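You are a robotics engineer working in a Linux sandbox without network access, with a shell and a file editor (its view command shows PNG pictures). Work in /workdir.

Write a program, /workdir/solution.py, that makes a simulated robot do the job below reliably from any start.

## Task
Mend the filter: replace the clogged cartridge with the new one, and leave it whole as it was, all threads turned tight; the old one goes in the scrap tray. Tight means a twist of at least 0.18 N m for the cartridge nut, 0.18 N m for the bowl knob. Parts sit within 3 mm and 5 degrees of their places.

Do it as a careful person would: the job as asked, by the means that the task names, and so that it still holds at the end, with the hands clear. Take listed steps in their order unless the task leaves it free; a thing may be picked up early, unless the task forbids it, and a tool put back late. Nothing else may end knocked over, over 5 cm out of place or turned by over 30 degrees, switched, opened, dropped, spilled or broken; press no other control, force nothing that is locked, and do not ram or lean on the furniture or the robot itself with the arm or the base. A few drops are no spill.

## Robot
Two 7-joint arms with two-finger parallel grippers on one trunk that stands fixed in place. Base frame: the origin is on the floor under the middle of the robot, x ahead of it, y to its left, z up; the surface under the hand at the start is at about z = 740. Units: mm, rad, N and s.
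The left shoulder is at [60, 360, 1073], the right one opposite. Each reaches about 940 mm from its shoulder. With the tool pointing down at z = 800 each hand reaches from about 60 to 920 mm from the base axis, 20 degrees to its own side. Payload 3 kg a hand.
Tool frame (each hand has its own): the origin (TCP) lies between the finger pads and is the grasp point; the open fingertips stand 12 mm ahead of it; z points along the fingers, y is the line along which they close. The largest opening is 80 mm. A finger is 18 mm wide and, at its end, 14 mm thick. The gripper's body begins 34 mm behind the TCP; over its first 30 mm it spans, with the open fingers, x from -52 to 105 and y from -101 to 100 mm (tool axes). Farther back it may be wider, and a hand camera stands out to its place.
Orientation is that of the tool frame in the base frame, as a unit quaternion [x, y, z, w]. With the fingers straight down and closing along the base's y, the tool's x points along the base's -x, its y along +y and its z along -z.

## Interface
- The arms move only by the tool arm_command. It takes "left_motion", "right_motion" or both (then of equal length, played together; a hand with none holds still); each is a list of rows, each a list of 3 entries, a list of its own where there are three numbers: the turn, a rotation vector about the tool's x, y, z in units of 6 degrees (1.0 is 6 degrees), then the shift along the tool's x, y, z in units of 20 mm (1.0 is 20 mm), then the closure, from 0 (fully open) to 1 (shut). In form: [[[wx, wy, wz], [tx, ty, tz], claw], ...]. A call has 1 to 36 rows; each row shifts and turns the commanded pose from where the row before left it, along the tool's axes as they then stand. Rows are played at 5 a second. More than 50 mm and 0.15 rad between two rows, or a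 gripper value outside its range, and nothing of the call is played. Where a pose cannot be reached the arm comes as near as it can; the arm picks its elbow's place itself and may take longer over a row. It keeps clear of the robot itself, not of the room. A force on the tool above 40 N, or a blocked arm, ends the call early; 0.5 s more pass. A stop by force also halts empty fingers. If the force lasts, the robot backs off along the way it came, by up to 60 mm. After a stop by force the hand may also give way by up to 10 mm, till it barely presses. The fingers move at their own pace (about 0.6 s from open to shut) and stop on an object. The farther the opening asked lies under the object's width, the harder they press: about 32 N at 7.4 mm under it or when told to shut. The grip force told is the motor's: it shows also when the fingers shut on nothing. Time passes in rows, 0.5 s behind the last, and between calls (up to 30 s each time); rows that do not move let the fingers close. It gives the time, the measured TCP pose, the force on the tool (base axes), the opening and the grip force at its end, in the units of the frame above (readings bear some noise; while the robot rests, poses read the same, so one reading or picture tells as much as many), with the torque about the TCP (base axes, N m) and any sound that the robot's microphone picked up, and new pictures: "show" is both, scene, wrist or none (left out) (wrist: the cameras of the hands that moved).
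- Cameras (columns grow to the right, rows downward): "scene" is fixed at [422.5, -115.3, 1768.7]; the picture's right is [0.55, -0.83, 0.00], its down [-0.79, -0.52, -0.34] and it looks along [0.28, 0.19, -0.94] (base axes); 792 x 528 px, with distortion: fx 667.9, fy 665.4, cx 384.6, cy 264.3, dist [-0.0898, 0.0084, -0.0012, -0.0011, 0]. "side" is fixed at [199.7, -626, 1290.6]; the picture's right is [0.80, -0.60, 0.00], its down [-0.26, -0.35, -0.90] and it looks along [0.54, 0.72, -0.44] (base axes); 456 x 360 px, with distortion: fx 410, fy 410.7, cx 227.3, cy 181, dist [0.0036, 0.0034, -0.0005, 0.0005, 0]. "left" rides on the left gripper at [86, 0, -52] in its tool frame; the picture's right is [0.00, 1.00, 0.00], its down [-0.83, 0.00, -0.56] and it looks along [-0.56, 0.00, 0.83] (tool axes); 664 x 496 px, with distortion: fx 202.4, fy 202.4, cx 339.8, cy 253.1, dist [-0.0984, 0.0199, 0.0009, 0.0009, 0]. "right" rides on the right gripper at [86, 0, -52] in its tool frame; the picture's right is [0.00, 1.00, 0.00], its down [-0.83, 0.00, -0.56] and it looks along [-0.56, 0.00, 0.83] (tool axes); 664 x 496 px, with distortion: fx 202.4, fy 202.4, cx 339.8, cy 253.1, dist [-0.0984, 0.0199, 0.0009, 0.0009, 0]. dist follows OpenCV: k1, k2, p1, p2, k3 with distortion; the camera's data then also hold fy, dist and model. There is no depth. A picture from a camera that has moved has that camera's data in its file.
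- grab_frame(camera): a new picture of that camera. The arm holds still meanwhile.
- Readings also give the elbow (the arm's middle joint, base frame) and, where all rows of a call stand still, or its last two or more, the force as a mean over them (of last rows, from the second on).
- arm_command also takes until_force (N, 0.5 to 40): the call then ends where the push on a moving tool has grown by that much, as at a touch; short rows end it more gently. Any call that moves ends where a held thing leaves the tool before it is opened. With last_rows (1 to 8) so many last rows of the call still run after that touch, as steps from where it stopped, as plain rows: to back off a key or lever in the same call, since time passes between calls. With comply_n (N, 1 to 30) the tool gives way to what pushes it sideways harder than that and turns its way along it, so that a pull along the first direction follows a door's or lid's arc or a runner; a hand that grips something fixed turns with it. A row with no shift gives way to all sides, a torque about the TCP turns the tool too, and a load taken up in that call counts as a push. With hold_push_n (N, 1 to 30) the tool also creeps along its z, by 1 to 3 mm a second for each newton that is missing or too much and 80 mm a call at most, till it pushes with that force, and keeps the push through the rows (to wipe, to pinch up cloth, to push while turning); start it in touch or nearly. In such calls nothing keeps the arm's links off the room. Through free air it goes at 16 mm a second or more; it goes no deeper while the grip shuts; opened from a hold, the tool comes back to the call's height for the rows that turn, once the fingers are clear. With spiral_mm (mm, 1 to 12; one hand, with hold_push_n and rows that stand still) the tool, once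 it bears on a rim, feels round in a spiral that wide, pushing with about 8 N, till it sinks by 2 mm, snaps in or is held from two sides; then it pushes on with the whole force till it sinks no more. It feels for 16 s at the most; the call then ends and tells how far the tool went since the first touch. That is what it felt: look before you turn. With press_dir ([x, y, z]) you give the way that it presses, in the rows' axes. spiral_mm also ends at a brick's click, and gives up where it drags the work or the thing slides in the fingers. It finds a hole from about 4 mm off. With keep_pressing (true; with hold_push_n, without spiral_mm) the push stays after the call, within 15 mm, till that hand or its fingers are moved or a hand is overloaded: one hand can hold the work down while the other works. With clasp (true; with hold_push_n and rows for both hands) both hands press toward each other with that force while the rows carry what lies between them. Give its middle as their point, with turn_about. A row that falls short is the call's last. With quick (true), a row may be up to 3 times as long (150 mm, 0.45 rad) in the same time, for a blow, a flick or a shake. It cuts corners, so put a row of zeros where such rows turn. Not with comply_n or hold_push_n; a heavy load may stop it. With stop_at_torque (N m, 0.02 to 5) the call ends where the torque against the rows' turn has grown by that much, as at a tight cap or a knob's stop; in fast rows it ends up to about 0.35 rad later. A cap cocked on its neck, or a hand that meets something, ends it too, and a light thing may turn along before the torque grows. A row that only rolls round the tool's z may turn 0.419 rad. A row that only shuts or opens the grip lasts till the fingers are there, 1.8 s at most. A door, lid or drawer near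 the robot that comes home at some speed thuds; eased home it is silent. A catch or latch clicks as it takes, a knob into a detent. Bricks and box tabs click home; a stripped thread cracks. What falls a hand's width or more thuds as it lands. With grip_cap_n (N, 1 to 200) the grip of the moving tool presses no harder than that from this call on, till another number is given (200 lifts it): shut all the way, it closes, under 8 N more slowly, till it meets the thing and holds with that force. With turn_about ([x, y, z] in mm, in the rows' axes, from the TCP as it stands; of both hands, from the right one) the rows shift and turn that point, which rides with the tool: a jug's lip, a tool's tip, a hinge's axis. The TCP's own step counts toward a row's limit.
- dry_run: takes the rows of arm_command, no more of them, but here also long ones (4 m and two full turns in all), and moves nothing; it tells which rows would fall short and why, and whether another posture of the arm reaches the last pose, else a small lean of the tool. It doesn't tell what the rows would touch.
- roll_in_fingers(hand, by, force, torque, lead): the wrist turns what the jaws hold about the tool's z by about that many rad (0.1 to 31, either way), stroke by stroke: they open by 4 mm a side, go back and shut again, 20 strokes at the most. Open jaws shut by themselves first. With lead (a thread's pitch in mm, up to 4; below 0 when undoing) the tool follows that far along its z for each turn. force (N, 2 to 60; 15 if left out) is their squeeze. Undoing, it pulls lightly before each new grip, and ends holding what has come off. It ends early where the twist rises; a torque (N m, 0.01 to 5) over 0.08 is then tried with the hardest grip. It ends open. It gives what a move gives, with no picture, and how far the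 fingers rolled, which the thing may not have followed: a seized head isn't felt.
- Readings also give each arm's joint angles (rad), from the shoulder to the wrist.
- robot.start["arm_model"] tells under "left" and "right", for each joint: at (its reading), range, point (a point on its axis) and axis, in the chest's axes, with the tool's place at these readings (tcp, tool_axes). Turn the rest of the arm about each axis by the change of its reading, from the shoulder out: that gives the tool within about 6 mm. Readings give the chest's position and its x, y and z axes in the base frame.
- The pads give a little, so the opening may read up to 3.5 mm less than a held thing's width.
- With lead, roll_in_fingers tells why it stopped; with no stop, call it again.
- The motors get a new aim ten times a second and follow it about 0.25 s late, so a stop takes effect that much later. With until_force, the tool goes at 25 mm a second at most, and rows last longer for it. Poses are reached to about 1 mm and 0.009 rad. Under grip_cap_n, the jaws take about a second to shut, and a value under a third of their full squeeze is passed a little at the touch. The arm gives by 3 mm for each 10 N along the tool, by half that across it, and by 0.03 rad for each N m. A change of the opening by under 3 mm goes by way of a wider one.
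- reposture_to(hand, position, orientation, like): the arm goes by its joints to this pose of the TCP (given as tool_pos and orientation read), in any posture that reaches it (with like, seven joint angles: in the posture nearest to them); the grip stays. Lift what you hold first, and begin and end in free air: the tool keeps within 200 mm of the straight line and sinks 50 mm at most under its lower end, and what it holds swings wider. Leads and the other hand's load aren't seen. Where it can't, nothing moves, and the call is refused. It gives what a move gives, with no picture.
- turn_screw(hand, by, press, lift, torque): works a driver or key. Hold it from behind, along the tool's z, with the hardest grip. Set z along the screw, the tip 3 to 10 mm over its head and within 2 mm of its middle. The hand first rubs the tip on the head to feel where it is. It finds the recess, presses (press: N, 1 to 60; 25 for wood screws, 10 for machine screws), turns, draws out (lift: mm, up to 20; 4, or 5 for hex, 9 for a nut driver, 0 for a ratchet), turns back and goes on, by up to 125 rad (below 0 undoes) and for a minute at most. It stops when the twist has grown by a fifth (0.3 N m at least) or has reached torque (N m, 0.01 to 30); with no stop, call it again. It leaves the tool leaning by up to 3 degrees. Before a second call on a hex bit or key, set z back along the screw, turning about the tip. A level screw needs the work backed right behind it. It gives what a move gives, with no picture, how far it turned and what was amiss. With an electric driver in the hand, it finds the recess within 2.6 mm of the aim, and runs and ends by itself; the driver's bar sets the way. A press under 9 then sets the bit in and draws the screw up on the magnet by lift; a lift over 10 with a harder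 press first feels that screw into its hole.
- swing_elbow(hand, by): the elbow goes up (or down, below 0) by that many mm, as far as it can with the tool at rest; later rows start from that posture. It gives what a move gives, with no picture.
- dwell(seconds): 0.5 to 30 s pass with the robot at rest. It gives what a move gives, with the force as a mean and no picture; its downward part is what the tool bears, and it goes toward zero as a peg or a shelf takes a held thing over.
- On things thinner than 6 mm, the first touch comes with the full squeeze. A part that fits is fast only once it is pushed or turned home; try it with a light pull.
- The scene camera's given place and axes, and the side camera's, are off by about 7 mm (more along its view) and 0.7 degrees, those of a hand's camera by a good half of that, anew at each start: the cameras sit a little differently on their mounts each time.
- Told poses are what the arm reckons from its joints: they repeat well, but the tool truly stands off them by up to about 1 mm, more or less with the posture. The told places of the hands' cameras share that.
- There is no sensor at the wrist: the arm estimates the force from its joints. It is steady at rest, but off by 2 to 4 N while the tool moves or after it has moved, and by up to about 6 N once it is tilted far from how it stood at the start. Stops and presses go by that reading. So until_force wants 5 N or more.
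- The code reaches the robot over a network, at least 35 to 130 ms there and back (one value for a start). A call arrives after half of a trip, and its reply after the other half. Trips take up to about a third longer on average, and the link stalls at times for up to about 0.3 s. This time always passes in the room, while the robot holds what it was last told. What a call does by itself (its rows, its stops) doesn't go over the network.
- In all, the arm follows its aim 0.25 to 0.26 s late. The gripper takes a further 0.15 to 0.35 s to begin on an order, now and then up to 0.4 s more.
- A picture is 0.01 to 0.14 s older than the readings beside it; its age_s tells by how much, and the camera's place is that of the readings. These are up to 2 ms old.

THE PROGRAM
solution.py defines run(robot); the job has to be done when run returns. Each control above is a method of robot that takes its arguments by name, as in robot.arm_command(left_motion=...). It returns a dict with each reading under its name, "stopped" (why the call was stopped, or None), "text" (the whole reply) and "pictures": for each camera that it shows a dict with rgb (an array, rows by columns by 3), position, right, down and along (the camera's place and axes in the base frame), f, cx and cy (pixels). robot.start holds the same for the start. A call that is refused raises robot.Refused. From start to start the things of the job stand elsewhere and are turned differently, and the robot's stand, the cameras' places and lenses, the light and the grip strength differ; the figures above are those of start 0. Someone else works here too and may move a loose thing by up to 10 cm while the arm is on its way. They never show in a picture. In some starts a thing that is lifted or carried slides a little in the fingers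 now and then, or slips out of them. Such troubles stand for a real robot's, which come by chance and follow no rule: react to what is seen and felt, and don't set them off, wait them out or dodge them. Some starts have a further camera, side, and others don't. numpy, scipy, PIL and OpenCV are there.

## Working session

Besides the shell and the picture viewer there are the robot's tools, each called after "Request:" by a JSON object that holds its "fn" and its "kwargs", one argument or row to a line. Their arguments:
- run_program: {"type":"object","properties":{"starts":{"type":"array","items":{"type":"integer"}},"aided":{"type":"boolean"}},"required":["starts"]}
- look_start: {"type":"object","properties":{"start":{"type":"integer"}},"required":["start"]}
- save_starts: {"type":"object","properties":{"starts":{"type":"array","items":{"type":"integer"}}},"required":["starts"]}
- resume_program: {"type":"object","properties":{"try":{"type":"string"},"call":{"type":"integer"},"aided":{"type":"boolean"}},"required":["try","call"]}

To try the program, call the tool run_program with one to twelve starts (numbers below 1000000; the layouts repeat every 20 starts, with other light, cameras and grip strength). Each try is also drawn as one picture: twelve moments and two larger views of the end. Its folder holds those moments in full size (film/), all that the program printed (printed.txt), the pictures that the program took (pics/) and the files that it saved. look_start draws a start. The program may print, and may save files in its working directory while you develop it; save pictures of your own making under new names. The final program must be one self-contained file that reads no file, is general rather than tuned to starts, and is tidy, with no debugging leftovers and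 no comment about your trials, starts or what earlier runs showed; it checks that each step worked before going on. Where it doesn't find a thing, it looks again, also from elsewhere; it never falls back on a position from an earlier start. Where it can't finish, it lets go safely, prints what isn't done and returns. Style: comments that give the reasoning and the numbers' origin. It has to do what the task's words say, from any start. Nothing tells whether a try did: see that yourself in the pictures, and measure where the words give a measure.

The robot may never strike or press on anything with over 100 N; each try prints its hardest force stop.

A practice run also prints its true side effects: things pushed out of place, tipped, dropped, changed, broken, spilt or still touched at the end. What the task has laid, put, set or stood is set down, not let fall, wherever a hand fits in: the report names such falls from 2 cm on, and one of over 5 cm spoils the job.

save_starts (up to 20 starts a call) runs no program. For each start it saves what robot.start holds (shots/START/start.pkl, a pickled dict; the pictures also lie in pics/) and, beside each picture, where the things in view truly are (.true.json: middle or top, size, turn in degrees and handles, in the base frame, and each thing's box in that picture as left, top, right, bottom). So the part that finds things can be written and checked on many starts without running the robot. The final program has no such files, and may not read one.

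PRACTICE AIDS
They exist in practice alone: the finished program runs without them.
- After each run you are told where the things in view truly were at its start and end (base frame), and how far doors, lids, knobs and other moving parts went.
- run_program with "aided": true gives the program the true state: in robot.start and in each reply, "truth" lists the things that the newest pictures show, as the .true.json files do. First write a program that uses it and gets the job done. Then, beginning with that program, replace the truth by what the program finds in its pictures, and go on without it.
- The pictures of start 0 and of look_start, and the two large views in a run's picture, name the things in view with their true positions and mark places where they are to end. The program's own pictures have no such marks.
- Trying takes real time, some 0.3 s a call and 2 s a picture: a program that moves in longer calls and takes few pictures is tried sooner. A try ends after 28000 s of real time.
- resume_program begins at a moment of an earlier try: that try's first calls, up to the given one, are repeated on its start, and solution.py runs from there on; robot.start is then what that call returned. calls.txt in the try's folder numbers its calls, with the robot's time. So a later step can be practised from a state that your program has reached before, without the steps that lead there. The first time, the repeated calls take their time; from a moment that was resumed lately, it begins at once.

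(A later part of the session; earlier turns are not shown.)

View /workdir/v/a.png

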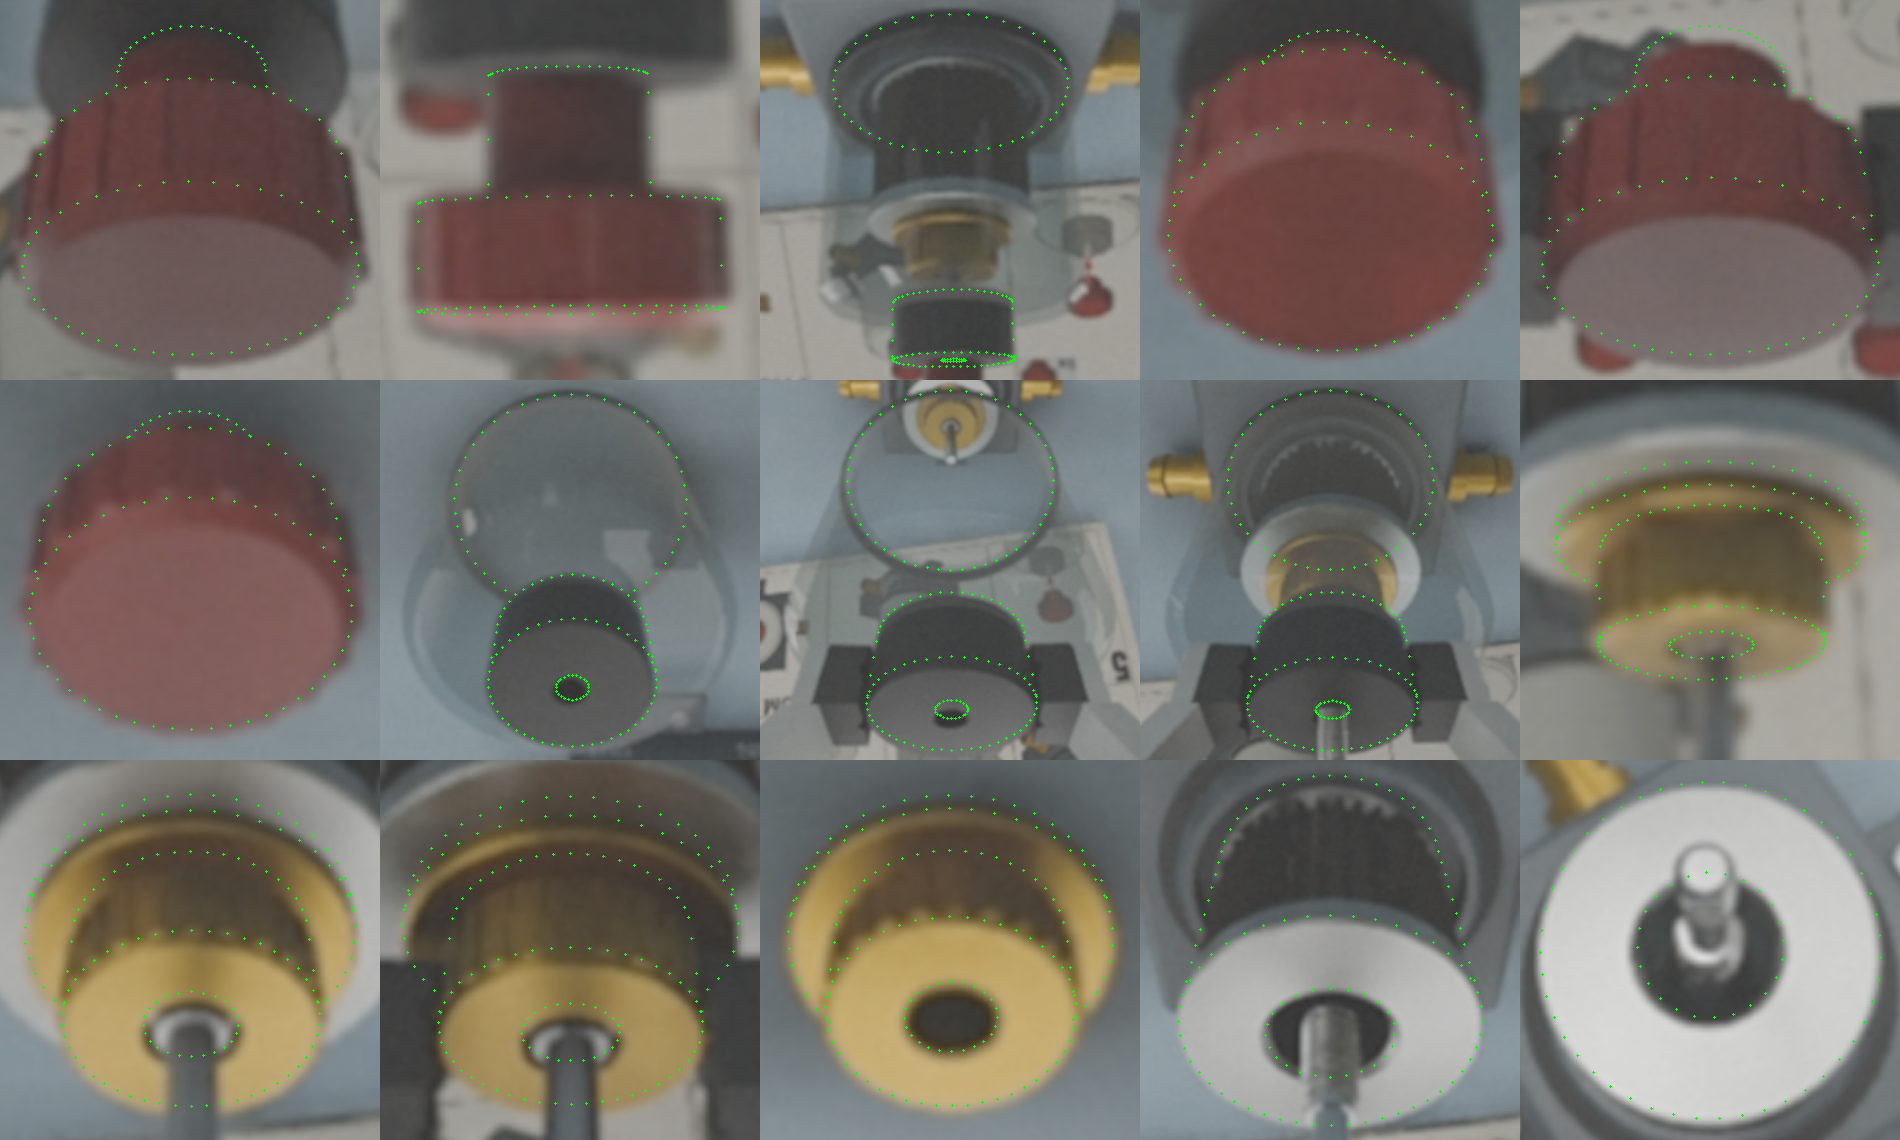

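```bash
cd /workdir; ls; cat src/a_head.py; cat src/b_vision.py
```

```text
e1.py
e2.py
lib0.py
mont.py
pics
runs
shots
solution.py
src
start0
t0.py
t1.py
t2.py
tv1.py
tv2.py
v
vis0.py
"""Replace the cartridge of the vacuum filter.

The leaflet's order on the head's stud is: cartridge, nut, bowl, knob.  The
right hand takes these off, stands the good ones on the bench and the clogged
cartridge in the scrap tray; the left hand fits the new cartridge; the right
hand puts the rest back and tightens both threads.

Units are mm, rad, N and N m, in the base frame.  A part's place is always the
middle of its foot.
"""
import math
from dataclasses import dataclass, replace

import cv2
import numpy as np
from scipy import ndimage
from scipy.optimize import least_squares
from scipy.spatial.transform import Rotation

# ------------------------------------------------------------------ the things

BENCH = 740.0                # given with the robot
STUD_TIP = BENCH + 137.0     # a 107 mm stud on a head 30 mm high
PORT_RADIUS, PORT_Z = 68.0, BENCH + 18.0     # the head's two brass ports
TRAY_FLOOR, TRAY_RIM = BENCH + 4.0, BENCH + 35.0
PITCH = 1.0                  # of both threads
THREAD = 6.3                 # length of either thread that is in use
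UP = np.array([0.0, 0.0, 1.0])


@dataclass(frozen=True)
class Part:
    """A round part, with its measures taken from its foot."""
    name: str
    colour: str      # of its top
    drums: tuple     # its opaque cylinders: (radius, from, to), upward
    bore: float      # radius of the hole in its top, 0 for none
    radius: float    # over all
    seat: float      # z of its foot in the whole filter
    hold: float      # height of the TCP in a good grip

    @property
    def height(self):
        return self.drums[-1][2]

    @property
    def width(self):
        """Between the fingers: each part is held by its top drum."""
        return 2 * self.drums[-1][0]


# The fingertips stand 12 mm ahead of the TCP: 'hold' keeps them 2 mm over the
# bowl's dome and the nut's flange.
KNOB = Part("bowl knob", "red", ((9, 0, 14), (16.6, 14, 25.5)), 0, 17, BENCH + 126, 19)
BOWL = Part("filter bowl", "black", ((19, 78, 96),), 3.7, 42.5, BENCH + 30, 94.5)
NUT = Part("cartridge nut", "brass", ((20, 0, 3), (14.3, 3, 16)), 5.3, 20, BENCH + 82, 17.5)
NEW = Part("new cartridge", "steel", ((27.5, 0, 52),), 11.8, 27.5, BENCH + 30, 42)
OLD = replace(NEW, name="clogged cartridge")


class Trouble(Exception):
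    """A step has failed."""


class Slipped(Trouble):
    """The part has left the fingers."""


def at(place, z):
    return np.array([place[0], place[1], z], float)


def apart(a, b):
    """Distance seen from above."""
    return math.hypot(a[0] - b[0], a[1] - b[1])


def turn(rotvec):
    return Rotation.from_rotvec(rotvec).as_matrix()


def ramp(x, low, high):
    return np.clip((x - low) / (high - low), 0.0, 1.0)


# ---------------------------------------------------------------------- seeing

CELL = 2.0      # of the plan of the bench, which covers what the arms reach
PLAN_X, PLAN_Y = np.meshgrid(np.arange(200.0, 1050.0, CELL),
                             np.arange(-640.0, 600.0, CELL), indexing="ij")
BENCH_RGB = np.array([100.0, 118.0, 130.0])


class View:
    """One picture, with its camera's pose and its colours evened out."""

    def __init__(self, picture, mount=np.zeros(6)):
        self.picture = picture
        self.set_mount(mount)
        # Exposure and colour cast differ, so the bench serves as the grey card:
        # it is the bluer half of what shows where the bench top lies.
        rgb = picture["rgb"].astype(np.float32)
        floor = np.dstack([PLAN_X, PLAN_Y, 0 * PLAN_X + BENCH])[40:300:6, ::6]
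        uv = self.project(floor.reshape(-1, 3))
        shown = self.sample(rgb, uv[self.inside(uv)])
        blue = (shown[:, 2] - shown[:, 0]) / (shown.sum(1) + 30)
        self.rgb = rgb * (BENCH_RGB / np.median(shown[blue >= np.median(blue)], 0)).astype(np.float32)
        # Edges are taken from log brightness and two chroma channels, so that
        # those in the hand's shadow count like the others.
        r, g, b = cv2.split(np.log(cv2.GaussianBlur(self.rgb, (0, 0), 0.8) + 25))
        tones = np.dstack([(r + g + b) / 3, 1.5 * (r - g), 1.5 * (g - b)])
        self.slopes = [cv2.Sobel(tones, -1, dx, 1 - dx, scale=0.125) for dx in (1, 0)]

    def set_mount(self, mount):
        """Correct the told pose by a shift and a turn in the camera's axes."""
        axes = np.column_stack([self.picture[k] for k in ("right", "down", "along")])
        self.eye = np.asarray(self.picture["position"], float) + axes @ mount[:3]
        self.axes = axes @ turn(mount[3:])

    def project(self, points):
        pic = self.picture
        x, y, z = np.moveaxis((points - self.eye) @ self.axes, -1, 0)
        # The lens model holds only within the field of view.
        unseen = np.hypot(x, y) > z * 1.1 * pic["rgb"].shape[1] / pic["f"]
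        x, y = x / np.maximum(z, 1), y / np.maximum(z, 1)
        k1, k2, p1, p2, k3 = pic.get("dist", np.zeros(5))
        rr = x * x + y * y
        gain = 1 + rr * (k1 + rr * (k2 + rr * k3))
        u = pic["f"] * (x * gain + 2 * p1 * x * y + p2 * (rr + 2 * x * x)) + pic["cx"]
        v = pic.get("fy", pic["f"]) * (y * gain + p1 * (rr + 2 * y * y) + 2 * p2 * x * y) + pic["cy"]
        return np.where(unseen[..., None], -99.0, np.stack([u, v], -1))

    def inside(self, uv):
        return np.all((uv >= 0) & (uv <= np.array(self.picture["rgb"].shape[1::-1]) - 1), -1)

    @staticmethod
    def sample(image, uv):
        grid = uv.reshape(-1, uv.shape[-2], 2).astype(np.float32)
        return cv2.remap(image, grid, None, cv2.INTER_LINEAR).reshape(uv.shape[:-1] + (-1,))

    def colours(self, points):
        return self.sample(self.rgb, self.project(points))

    def plan(self, z):
        """The picture redrawn from above; it is true for what lies at height z."""
        return self.colours(np.dstack([PLAN_X, PLAN_Y, 0 * PLAN_X + z]))

    def across(self, points, tangents):
        """Pixels of points on an outline, and the outline's normals there."""
        uv = self.project(points)
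        along = self.project(points + 0.2 * tangents) - uv
        along /= np.linalg.norm(along, axis=-1, keepdims=True) + 1e-9
        return uv, along[..., ::-1] * [1, -1]

    def edge(self, uv, normals):
        """How plain an edge crosses the normals at these pixels, from 0 to 1."""
        slope = sum(self.sample(s, uv) * normals[..., i, None] for i, s in enumerate(self.slopes))
        power = (slope ** 2).sum(-1)
        return np.sqrt(power / (power + 0.08 ** 2))      # grain is about 0.01


def likeness(rgb, colour):
    """How well evened-out pixels match a colour, from 0 to 1."""
    light = rgb.sum(-1) / 3
    red = (rgb[..., 0] - rgb[..., 1]) / (3 * light + 20)
    yellow = (rgb[..., 1] - rgb[..., 2]) / (3 * light + 20)
    plain = ramp(np.hypot(red, yellow), 0.10, 0.07) * (light > 0)
    if colour == "red":
        return ramp(red - 1.5 * np.maximum(yellow, 0), 0.03, 0.09)
    if colour == "brass":
        return ramp(yellow, 0.05, 0.11) * ramp(red, 0.0, 0.04)
    if colour == "black":
        return plain * ramp(light, 110, 85)
    if colour == "bench":
        return ramp(red + yellow, -0.015, -0.04) * ramp(light, 45, 65)
    return plain      # steel mirrors the room, so it may be of any brightness


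def outline(part, eye):
    """The edges that show of an upright part at the origin: points, tangents."""
    angle = np.linspace(0, 2 * np.pi, 48, endpoint=False)
    out = np.column_stack([np.cos(angle), np.sin(angle), 0 * angle])
    around = np.cross(UP, out)
    edges = []
    for radius, low, high in part.drums:
        near = out @ eye > radius
        edges.append((radius * out + high * UP, around))
        edges.append((radius * out[near] + low * UP, around[near]))
        if near.any():
            spread = math.acos(radius / math.hypot(eye[0], eye[1]))
            for a in math.atan2(eye[1], eye[0]) + np.array([-spread, spread]):
                flank = [(radius * math.cos(a), radius * math.sin(a), z)
                         for z in np.arange(low + 2, high, 5)]
                edges.append((np.array(flank), np.tile(UP, (len(flank), 1))))
    if part.bore:
        edges.append((part.bore * out[::2] + part.height * UP, around[::2]))
    if part is BOWL:      # its rim shows all round through the clear wall
        edges.append(((part.radius - 0.5) * out + UP, around))
    points, tangents = map(np.concatenate, zip(*edges))
    shown = ~hidden(part, points, eye)
    return points[shown], tangents[shown]


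def hidden(part, points, eye):
    """Which points an upright part at the origin hides from an eye above it."""
    ray = eye - points
    nearest = -(points[:, :2] * ray[:, :2]).sum(1) / ((ray[:, :2] ** 2).sum(1) + 1e-9)
    result = np.zeros(len(points), bool)
    for radius, low, high in part.drums:
        enter = np.maximum((low - points[:, 2]) / ray[:, 2], 0)
        leave = (high - 0.3 - points[:, 2]) / ray[:, 2]
        passing = points + ray * np.clip(nearest, enter, leave)[:, None]
        result |= (leave > enter) & (np.hypot(*passing[:, :2].T) < radius - 0.3)
    return result


def lattice(reach, step, *directions):
    """All sums of multiples of step, up to reach, along the directions."""
    ticks = step * np.arange(-round(reach / step), round(reach / step) + 1)
    return np.stack(np.meshgrid(*[ticks] * len(directions)), -1).reshape(-1, len(directions)) @ directions


def top_face(part):
    """Points on the part's top, between its bore and its rim."""
    angle = np.linspace(0, 2 * np.pi, 16, endpoint=False)
    radius = 0.25 * part.bore + 0.75 * part.width / 2
    return np.column_stack([radius * np.cos(angle), radius * np.sin(angle), 0 * angle + part.height])


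def best_match(view, part, feet, tilt=np.eye(3)):
    """The one of these places where outline and colour fit best, and how well."""
    points, tangents = outline(part, (view.eye - feet.mean(0)) @ tilt)
    edges = view.edge(*view.across(feet[:, None] + points @ tilt.T, tangents @ tilt.T))
    colour = likeness(view.colours(feet[:, None] + top_face(part) @ tilt.T), part.colour)
    scores = edges.mean(1) * (0.5 + 0.5 * colour.mean(1))
    return feet[scores.argmax()], scores.max()


def match(view, part, foot, reach, directions=np.eye(3)[:2], tilt=np.eye(3)):
    """Search round a place, coarsely and then finely; level unless told otherwise."""
    foot, _ = best_match(view, part, foot + lattice(reach, 1.0, *directions), tilt)
    return best_match(view, part, foot + lattice(1.2, 0.2, *directions), tilt)


def ring_mean(plan, inner, outer):
    """At each cell of a plan, its mean over a ring round that cell."""
    ticks = CELL * np.arange(-round(outer / CELL), round(outer / CELL) + 1)
    radius = np.hypot(*np.meshgrid(ticks, ticks))
    kernel = ((radius >= inner) & (radius <= outer)).astype(np.float32)
    return cv2.filter2D(plan.astype(np.float32), -1, kernel / kernel.sum())


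def peaks(score, count):
    """Places of a plan's highest summits."""
    cells = np.argwhere((score == ndimage.maximum_filter(score, 11)) & (score > 0.01))
    cells = sorted(map(tuple, cells), key=lambda cell: -score[cell])[:count]
    return [np.array([PLAN_X[cell], PLAN_Y[cell]]) for cell in cells]


def find_filter(views):
    """The stud's place: a red disc at the knob's height, between two brass ports.

    The leaflet shows the like, but not at heights on which the views agree."""
    knob, brass = 0, 0
    for view in views:
        red = likeness(view.plan(KNOB.seat + 22), "red")
        knob += ring_mean(red, 0, 15) * (1 - ring_mean(red, 22, 36)) ** 2
        brass += ring_mean(likeness(view.plan(PORT_Z), "brass"), 0, 12)
    ports = 0
    for angle in np.arange(0, np.pi, np.pi / 18):
        step = np.round(PORT_RADIUS / CELL * np.array([np.cos(angle), np.sin(angle)])).astype(int)
        ports = np.maximum(ports, np.roll(brass, step, (0, 1)) * np.roll(brass, -step, (0, 1)))
    score = knob * np.sqrt(np.maximum(ports, 0))
    return peaks(score, 1)[0] if score.max() > 0.3 else None


def find_tray(view):
    """The middle of the scrap tray, a red patch of 140 by 130 mm."""
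    red = likeness(view.plan(TRAY_RIM - 8), "red") > 0.5
    red = cv2.morphologyEx(red.astype(np.uint8), cv2.MORPH_CLOSE, np.ones((3, 3)))
    for contour in cv2.findContours(red, cv2.RETR_EXTERNAL, cv2.CHAIN_APPROX_SIMPLE)[0]:
        (column, row), sides, _ = cv2.minAreaRect(contour)
        if 115 < CELL * min(sides) and CELL * max(sides) < 175 \
                and cv2.contourArea(contour) > 0.6 * sides[0] * sides[1]:
            return np.array([PLAN_X[0, 0] + CELL * row, PLAN_Y[0, 0] + CELL * column])
    return None


def find_upright(view, part, allowed, floor=BENCH):
    """Places where the part may stand, within a mask of the plan: (foot, score), best first."""
    plan = view.plan(floor + part.height)
    tones = np.log(cv2.GaussianBlur(plan, (0, 0), 0.7) + 25)
    slope_x, slope_y = (cv2.Sobel(tones, -1, dx, 1 - dx, scale=0.125) for dx in (0, 1))
    rims = 0
    radii = [r for r in (part.width / 2, part.bore) if r > 5 * CELL]
    for angle in np.arange(0, 2 * np.pi, np.pi / 12):
        out = np.array([np.cos(angle), np.sin(angle)])
        edge = np.minimum(np.linalg.norm(slope_x * out[0] + slope_y * out[1], axis=-1), 0.15)
        for radius in radii:
            rims += np.roll(edge, -np.round(radius / CELL * out).astype(int), (0, 1))
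    colour = ring_mean(likeness(plan, part.colour), part.bore + 2, part.width / 2 - 2)
    found = [match(view, part, at(place, floor), 4) for place in peaks(rims * colour * allowed, 8)]
    return sorted(found, key=lambda item: -item[1])


def calibrate(views, stud, doubt):
    """A hand camera's mounting error and the stud's place, from views of the whole filter.

    The error turns with the hand and the stud doesn't, so views from several
    sides tell the two apart.  doubt is how far off the given place may be."""
    spread = np.array([3.0] * 3 + [0.006] * 3 + [doubt] * 2)      # as told of the mounts

    def solve(guess, targets):
        def misses(x):
            result = [0.3 * x / spread]
            for view, points, pixels, normals in targets:
                view.set_mount(x[:6])
                off = view.project(points + at(stud + x[6:], 0)) - pixels
                result.append((off * normals).sum(-1))
            return np.concatenate(result)
        x = least_squares(misses, guess, x_scale=spread, loss="soft_l1", f_scale=0.5).x
        misses(x)
        return x

    # First from where the knob shows in each view, then from all the edges.
    targets = []
    for view in views:
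        foot, _ = match(view, KNOB, at(stud, KNOB.seat), 12)
        targets.append((view, (KNOB.seat + 20) * UP, view.project(foot + 20 * UP), np.eye(2)))
    x = solve(np.zeros(8), targets)
    for reach in (3.0, 2.0, 1.5):
        targets = []
        for view in views:
            base = at(stud + x[6:], 0)
            points, tangents = stack_outline(view.eye - base)
            uv, normals = view.across(points + base, tangents)
            steps = np.arange(-reach, reach + 0.1, 0.125)
            edges = view.edge(uv + steps[:, None, None] * normals, normals)
            best = steps[edges.argmax(0)]
            good = (edges.max(0) > 0.4) & (abs(best) < reach)
            targets.append((view, points[good], (uv + best[:, None] * normals)[good], normals[good]))
        x = solve(x, targets)
    return x[:6], stud + x[6:]


def stack_outline(eye):
    """The edges that show of the whole filter, from the cartridge's top upward."""
    stack = (OLD, NUT, BOWL, KNOB)
    edges = []
    for part in stack:
        points, tangents = outline(part, eye - part.seat * UP)
        edges.append((points + part.seat * UP, tangents))
    points, tangents = map(np.concatenate, zip(*edges))
    shown = points[:, 2] >= NUT.seat
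    for part in stack:
        shown &= ~hidden(part, points - part.seat * UP, eye - part.seat * UP)
    return points[shown], tangents[shown]
```

```bash
cd /workdir; cat lib0.py; cat tv2.py; cat mont.py; ls runs runs/*/ | head -150; cat shots/0/pics/*scene.true.json
```

```text
import numpy as np, cv2, pickle, math
from scipy.spatial.transform import Rotation as Rot
DOWN=np.diag([-1.,1.,-1.])
def down(yaw,lean=0): return Rot.from_euler('ZY',[yaw,lean]).as_matrix()@DOWN
WATCH=['knob']
class Arm:
    def __init__(s,robot,side):
        s.r=robot; s.side=side; s.st=robot.start
        s.claw=1.0 if s.st[side+'_grasp_force']>3 else 1-s.st[side+'_opening']/80
    @property
    def p(s): return np.array(s.st[s.side+'_tool_pos'],float)
    @property
    def R(s): return Rot.from_quat(s.st[s.side+'_orientation']).as_matrix()
    @property
    def yaw(s):
        M=s.R@DOWN; y=math.atan2(M[1,0],M[0,0])
        sg=1 if s.side=='left' else -1
        e=math.atan2(s.p[1]-360*sg,s.p[0]-60)+sg*s.st[s.side+'_joint angles'][6]
        return y+2*math.pi*round((e-y)/2/math.pi)
    def go(s,p=None,yaw=None,lean=0,claw=None,step=40,rstep=0.14,hold=0,**k):
        if claw is not None: s.claw=claw
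        p0,R0,y0=s.p,s.R,s.yaw
        p=p0 if p is None else np.array(p,float); yaw=y0 if yaw is None else yaw
        l0=math.asin(R0[2,0]); t0=Rot.from_matrix(R0@down(y0,l0).T).as_rotvec()
        n=max(1,math.ceil(np.linalg.norm(p-p0)/step),math.ceil((math.hypot(yaw-y0,lean-l0)+np.linalg.norm(t0))/rstep))
        Rs=[Rot.from_rotvec(t0*(1-i/n)).as_matrix()@down(y0+(yaw-y0)*i/n,l0+(lean-l0)*i/n) for i in range(n+1)]
        rows=[[(Rot.from_matrix(Rs[i].T@Rs[i+1]).as_rotvec()/math.radians(6)).tolist(),(Rs[i].T@(p-p0)/n/20).tolist(),s.claw] for i in range(n)]
        rows+=[[[0,0,0],[0,0,0],s.claw]]*hold
        for i in range(0,len(rows),36):
            s.rows(rows[i:i+36],'go'+str(np.round(p,1).tolist()),**k)
            if s.st['stopped']: break
            if 'out of reach' in s.st['text']: raise Exception('reach')
        return s.st
    def rep(s,tag,full=False):
        g=lambda k:s.st[s.side+'_'+k]
        rv=Rot.from_matrix(s.R@DOWN).as_euler('xyz')
        print(f"[{s.st['clock']}] {tag}: p",g('tool_pos'),'rpy',np.round(rv,3).tolist(),'F',g('wrist_force'),'M',g('moment'),'open',g('opening'),g('grasp_force'),'q7',g('joint angles')[6],'STOP' if s.st['stopped'] else '')
        ex=[l for l in s.st['text'].split('\n') if not l.startswith(('left_','right_','chest','clock','truth','left joints','right joints'))]
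        if ex: print('      >',' | '.join(ex).replace("; the commanded pose now lies on the row's line, as far along as the tool got",'')[:900])
    def rows(s,rows,tag='',**k):
        s.st=s.r.arm_command(**{s.side+'_motion':rows},**k); s.rep(tag); return s.st
    def move(s,p=None,R=None,claw=None,step=40,rstep=0.14,tag='move',hold=0,**k):
        if claw is not None: s.claw=claw
        p0,R0=s.p,s.R
        p=p0 if p is None else np.array(p,float); R=R0 if R is None else R
        rv=Rot.from_matrix(R0.T@R).as_rotvec()
        n=max(1,math.ceil(np.linalg.norm(p-p0)/step),math.ceil(np.linalg.norm(rv)/rstep))
        rows=[]
        for i in range(n):
            Ri=R0@Rot.from_rotvec(rv*i/n).as_matrix()
            rows.append([(rv/n/math.radians(6)).tolist(),(Ri.T@(p-p0)/n/20).tolist(),s.claw])
        rows+=[[[0,0,0],[0,0,0],s.claw]]*hold
        for i in range(0,len(rows),36):
            s.rows(rows[i:i+36],tag+str(np.round(p,1).tolist()),**k)
            if s.st['stopped']: break
        return s.st
    def grip(s,claw,n=1,**k):
        s.claw=claw
        return s.rows([[[0,0,0],[0,0,0],claw]]*n,'grip',**k)
    def roll(s,**k):
        s.st=s.r.roll_in_fingers(hand=s.side,**k); s.rep('roll'+str(k))
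        s.claw=1.0 if s.st[s.side+'_grasp_force']>3 else 1-s.st[s.side+'_opening']/80
        return s.st
    def snap(s,name,cam=None):
        cam=cam or s.side
        o=s.r.grab_frame(camera=cam)
        d=dict(pic=o['pictures'][cam],p=s.p,R=s.R,truth=o.get('truth'),opening=s.st[s.side+'_opening'])
        pickle.dump(d,open(name+'.pkl','wb'))
        print('snap',name,[ (t['name'],t.get('centre'),t.get('yaw'),t.get('tilt')) for t in (o.get('truth') or []) if WATCH[0] in t['name']])
        return o
import pickle,json,glob,time
exec(open('src/a_head.py').read()+open('src/b_vision.py').read())
np.set_printoptions(precision=3,suppress=True)
L=lambda f:pickle.load(open('runs/'+f+'.pkl','rb'))
for names in (['a0','b1','b3','d0'],['a0','b0','b1','b2','b3','d0'],['a0','b0','b1','b2','b3','c0','d0']):
    m,s=calibrate([View(L('002_start0/'+i)['pic']) for i in names],np.array([703.,18]),10); print(m,s)
ims=[]
for f,p,c in [('002_start0/d0',KNOB,(700,20,866)),('002_start0/c0',KNOB,(700,20,866)),('002_start0/c0',BOWL,(700,20,770)),('002_start0/b1',KNOB,(700,20,866)),('004_start0/f1',KNOB,(700,20,920)),('004_start0/f3',KNOB,(540,-180,740)),('004_start0/g5',BOWL,(541,-29,740)),('004_start0/g3',BOWL,(700,20,906.3)),('004_start0/g2',BOWL,(700,20,770)),('004_start0/h0',NUT,(700,20,822)),('004_start0/h2',NUT,(700,20,822)),('004_start0/h4',NUT,(700,20,822)),('005_start0/f3',NUT,(480,170,740)),('005_start0/g1',NEW,(700,20,770)),('006_start0/a0',NEW,(700,20,770))]:
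    v=View(L(f)['pic'],m); r=match(v,p,np.array(c,float),10); r3=match(v,p,np.array(c,float),4,np.eye(3)); print(f,p.name,r[0]-c,round(r[1],2),r3[0]-c,round(r3[1],2))
    c=np.array(c,float); uv=v.project(outline(p,v.eye-c)[0]+c); lo=uv.min(0); hi=uv.max(0); sz=max(hi-lo)+10; sc=380/sz; o=(lo+hi)/2-sz/2
    im=cv2.warpAffine(v.picture['rgb'][:,:,::-1],np.array([[sc,0,-o[0]*sc],[0,sc,-o[1]*sc]]),(380,380),flags=cv2.INTER_CUBIC)
    im=(255*(im/255.)**0.7).astype('u1')
    for u in (uv-o)*sc: cv2.circle(im,tuple(np.round(u).astype(int)),1,(0,255,0),-1)
    ims.append(im)
cv2.imwrite('v/a.png',np.vstack([np.hstack(ims[i:i+5]) for i in range(0,15,5)]))
import sys,pickle,cv2,numpy as np
# usage: mont.py dir out cols scale names...
d,out,cols,sc=sys.argv[1],sys.argv[2],int(sys.argv[3]),float(sys.argv[4])
ims=[]
crop=None
for n in sys.argv[5:]:
    if n.startswith('crop='): crop=eval(n[5:]); continue
    im=pickle.load(open(f'{d}/{n}.pkl','rb'))['pic']['rgb'][:,:,::-1] if not n.endswith('.png') else cv2.imread(f'{d}/{n}')
    im=cv2.resize(im,(664,496))
    if crop: im=im[crop[1]:crop[3],crop[0]:crop[2]]
    im=cv2.resize(im,None,fx=sc,fy=sc,interpolation=cv2.INTER_CUBIC if sc>1 else cv2.INTER_AREA)
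    cv2.putText(im,n,(5,20),0,0.6,(0,255,255),1); ims.append(im)
while len(ims)%cols: ims.append(ims[0]*0)
cv2.imwrite(out,np.vstack([np.hstack(ims[i:i+cols]) for i in range(0,len(ims),cols)]))
runs:
002_start0
003_start0
004_start0
005_start0
006_start0
007_start0
008_start0
009_start0
010_start0
011_start0

runs/002_start0/:
a0.pkl
b0.pkl
b1.pkl
b2.pkl
b3.pkl
c0.pkl
calls.txt
d0.pkl
d1.pkl
d2.pkl
e0.pkl
e1.pkl
film
film.png
pics
printed.txt
solution.py

runs/003_start0/:
calls.txt
e0.pkl
e1.pkl
f0.pkl
f1.pkl
f2.pkl
f3.pkl
film
film.png
g0.pkl
g1.pkl
g2.pkl
pics
printed.txt
solution.py

runs/004_start0/:
calls.txt
f1.pkl
f2.pkl
f3.pkl
film
film.png
g0.pkl
g1.pkl
g2.pkl
g3.pkl
g4.pkl
g5.pkl
h0.pkl
h1.pkl
h2.pkl
h3.pkl
h4.pkl
pics
printed.txt
solution.py

runs/005_start0/:
calls.txt
e.pkl
e0.pkl
e1.pkl
e2.pkl
f0.pkl
f1.pkl
f2.pkl
f3.pkl
film
film.png
g0.pkl
g1.pkl
g2.pkl
g3.pkl
g4.pkl
pics
printed.txt
solution.py

runs/006_start0/:
a0.pkl
a1.pkl
a10.pkl
a11.pkl
a2.pkl
a3.pkl
a4.pkl
a5.pkl
a6.pkl
a7.pkl
a8.pkl
a9.pkl
calls.txt
film
film.png
pics
printed.txt
solution.py

runs/007_start0/:
a0.pkl
a1.pkl
a2.pkl
a3.pkl
b0.pkl
b1.pkl
b2.pkl
c0.pkl
c1.pkl
c2.pkl
calls.txt
film
film.png
pics
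printed.txt
solution.py

runs/008_start0/:
a0.pkl
calls.txt
film
film.png
pics
printed.txt
solution.py
x.pkl

runs/009_start0/:
calls.txt
film
film.png
pics
printed.txt
solution.py
x.pkl

runs/010_start0/:
calls.txt
{"time_s": 0.0, "things": [{"name": "new cartridge", "centre": [702.0, 300.0, 766.0], "size": [55.0, 55.0, 52.0], "yaw": 88.0, "tilt": 0, "foot_top_z": [740.0, 792.0], "box": [250, 181, 289, 224]}, {"name": "filter bowl", "centre": [700.0, 20.0, 818.0], "size": [85.0, 85.0, 96.0], "yaw": -90.0, "tilt": 0, "foot_top_z": [770.0, 866.0], "box": [385, 249, 443, 317]}, {"name": "cartridge nut", "centre": [700.0, 20.0, 830.0], "size": [40.0, 40.0, 16.0], "yaw": -90.0, "tilt": 0, "foot_top_z": [822.0, 838.0], "box": [400, 276, 427, 293]}, {"name": "bowl knob", "centre": [700.0, 20.0, 879.0], "size": [34.0, 34.0, 26.0], "yaw": -90.0, "tilt": 0, "foot_top_z": [866.0, 892.0], "box": [402, 253, 427, 280]}, {"name": "clogged cartridge", "centre": [700.0, 20.0, 796.0], "size": [55.0, 55.0, 52.0], "yaw": -90.0, "tilt": 0, "foot_top_z": [770.0, 822.0], "box": [395, 267, 432, 307]}, {"name": "scrap tray", "top": [705.0, -260.0, 744.0], "size": [130.0, 120.0], "yaw": -90.0}, {"name": "scrap tray", "centre": [705.0, -260.0, 757.0], "size": [140.0, 130.0, 35.0], "yaw": -90.0, "tilt": 0, "foot_top_z": [740.0, 775.0]}, {"name": "filter leaflet", "centre": [957.0, -31.0, 873.0], "size": [420.0, 193.0, 265.0], "yaw": -80.0, "tilt": 0, "foot_top_z": [740.0, 1005.0], "box": [383, 23, 713, 283]}]}
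```

View /workdir/start0/pics/000_scene.png

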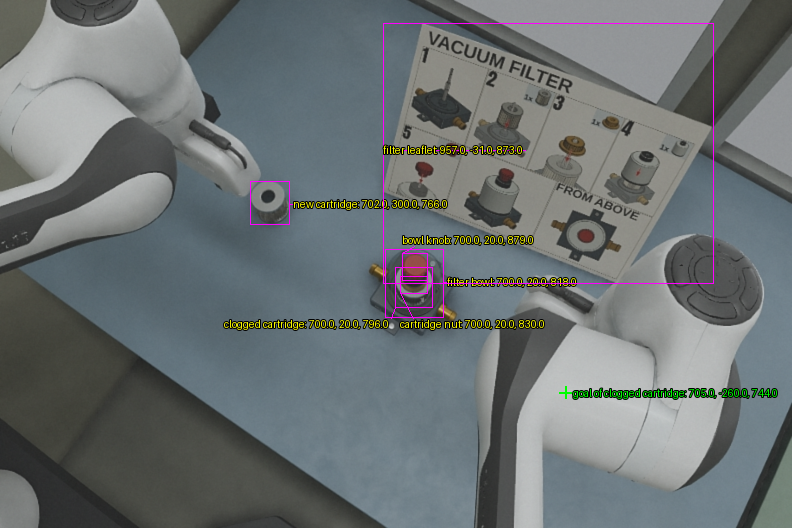

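```bash
cd /workdir; python3 mont.py runs/002_start0 v/m.png 3 1 a0 b0 b1 b3 c0 d0; python3 -c "
import pickle
d=pickle.load(open('shots/0/start.pkl','rb'))
for k,v in d.items():
    if k!='pictures': print(k,v if k!='text' else v[:3000])
for k,v in d['pictures'].items(): print(k,{a:b for a,b in v.items() if a!='rgb'})
"
```

```text
stopped None
text clock: 0.0
left_tool_pos: [609.2, 278.1, 1080.4]
left_orientation: [0.0, 1.0, 0.0, 0.0]
left_wrist_force: [0.0, 0.0, 0.0]
left_moment: [0.0, 0.0, 0.0]
left_opening: 79.9
left_grasp_force: 0.0
left_joint angles: [0.112, 0.016, 0.038, 2.025, 0.0, 1.101, 0.148]
left_elbow: [145.9, 347.1, 1387.9]
right_tool_pos: [656.7, -226.6, 1072.4]
right_orientation: [0.0, 1.0, 0.0, 0.0]
right_wrist_force: [0.0, 0.0, 0.0]
right_moment: [0.0, 0.0, 0.0]
right_opening: 79.9
right_grasp_force: 0.1
right_joint angles: [0.141, 0.19, 0.084, 1.82, -0.017, 1.133, 0.23]
right_elbow: [198.1, -333.0, 1367.9]
chest position: [-0.0, -0.2, 1073.0]
chest axes: [[1.0, 0.0004, 0.0], [-0.0004, 1.0, 0.0], [0.0, 0.0, 1.0]]
clock 0.0
left_tool_pos [609.2, 278.1, 1080.4]
left_orientation [0.0, 1.0, 0.0, 0.0]
left_wrist_force [0.0, 0.0, 0.0]
left_moment [0.0, 0.0, 0.0]
left_opening 79.9
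left_grasp_force 0.0
left_joint angles [0.112, 0.016, 0.038, 2.025, 0.0, 1.101, 0.148]
left_elbow [145.9, 347.1, 1387.9]
right_tool_pos [656.7, -226.6, 1072.4]
right_orientation [0.0, 1.0, 0.0, 0.0]
right_wrist_force [0.0, 0.0, 0.0]
right_moment [0.0, 0.0, 0.0]
right_opening 79.9
right_grasp_force 0.1
right_joint angles [0.141, 0.19, 0.084, 1.82, -0.017, 1.133, 0.23]
right_elbow [198.1, -333.0, 1367.9]
chest position [-0.0, -0.2, 1073.0]
chest axes [[1.0, 0.0004, 0.0], [-0.0004, 1.0, 0.0], [0.0, 0.0, 1.0]]
arm_model {'left': {'at': [0.111, 0.01553, 0.03752, 2.02476, -0.0007, 1.10095, 0.14888], 'range': [[-2.86234, 2.86234], [-1.72788, 1.72788], [-2.86234, 2.86234], [0.10472, 3.03687], [-2.86234, 2.86234], [-0.57596, 3.12414], [-3.64774, 2.07694]], 'point': [[60.0, 360.0, 0.0], [60.0, 360.0, 0.0], [64.9, 359.5, 316.0], [146.5, 347.2, 314.7], [522.0, 290.9, 214.5], [522.0, 290.9, 214.5], [609.1, 277.9, 107.5]], 'axis': [[0.0, 0.0, -1.0], [0.1108, 0.9938, 0.0], [-0.0155, 0.0017, -0.9999], [0.1481, 0.989, -0.0006], [-0.8819, 0.1323, 0.4525], [0.1484, 0.9889, 0.0], [-0.0003, 0.0, 1.0]], 'slides': [False, False, False, False, False, False, False], 'tcp': [609.1, 277.9, 7.5], 'tool_axes': [[-1.0, 0.0, -0.0003], [0.0, 1.0, 0.0], [0.0003, 0.0, -1.0]]}, 'right': {'at': [0.14207, 0.18989, 0.08308, 1.82003, -0.01745, 1.1322, 0.23091], 'range': [[-2.86234, 2.86234], [-1.72788, 1.72788], [-2.86234, 2.86234], [0.10472, 3.03687], [-2.86234, 2.86234], [-0.57596, 3.12414], [-3.64774, 2.07694]], 'point': [[60.0, -360.0, 0.0], [60.0, -360.0, 0.0], [119.0, -351.6, 310.3], [198.0, -333.3, 294.8], [570.9, -247.1, 206.5], [570.9, -247.1, 206.5], [656.6, -227.0, 99.5]], 'axis': [[0.0, 0.0, 1.0], [-0.1416, 0.9899, 0.0], [0.1868, 0.0267, 0.982], [-0.2218, 0.975, 0.0157], [0.8814, 0.2073, -0.4244],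 [-0.229, 0.9734, -0.0001], [0.0003, 0.0, -1.0]], 'slides': [False, False, False, False, False, False, False], 'tcp': [656.6, -227.0, -0.5], 'tool_axes': [[-1.0, 0.0, -0.0003], [0.0, 1.0, 0.0], [0.0003, 0.0, -1.0]]}}
scene {'position': array([ 422.5, -115.3, 1768.7]), 'right': array([ 0.5514, -0.8343,  0.    ]), 'down': array([-0.7858, -0.5193, -0.3361]), 'along': array([ 0.2804,  0.1853, -0.9418]), 'f': 667.9, 'cx': 384.6, 'cy': 264.3, 'fy': 665.4, 'dist': array([-0.0898,  0.0084, -0.0012, -0.0011,  0.    ]), 'model': 'radial', 'age_s': 0.044}
right {'position': array([ 570. , -227. , 1124.5]), 'right': array([-2.e-04,  1.e+00,  7.e-04]), 'down': array([ 8.267e-01, -1.000e-04,  5.627e-01]), 'along': array([ 5.627e-01,  6.000e-04, -8.267e-01]), 'f': 202.4, 'cx': 339.8, 'cy': 253.1, 'fy': 202.4, 'dist': array([-0.0984,  0.0199,  0.0009,  0.0009,  0.    ]), 'model': 'radial', 'age_s': 0.045}
left {'position': array([ 522.7,  278.8, 1132.6]), 'right': array([-4.e-04,  1.e+00,  8.e-04]), 'down': array([ 8.265e-01, -2.000e-04,  5.629e-01]), 'along': array([ 5.629e-01,  8.000e-04, -8.265e-01]), 'f': 202.4, 'cx': 339.8, 'cy': 253.1, 'fy': 202.4, 'dist': array([-0.0984,  0.0199,  0.0009,  0.0009,  0.    ]), 'model': 'radial', 'age_s': 0.035}
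side {'position': array([ 199.7, -626. , 1290.6]), 'right': array([ 0.8017, -0.5977,  0.    ]), 'down': array([-0.2644, -0.3547, -0.8968]), 'along': array([ 0.536 ,  0.719 , -0.4424]), 'f': 410.0, 'cx': 227.3, 'cy': 181.0, 'fy': 410.7, 'dist': array([ 0.0036,  0.0034, -0.0005,  0.0005,  0.    ]), 'model': 'radial', 'age_s': 0.097}
```

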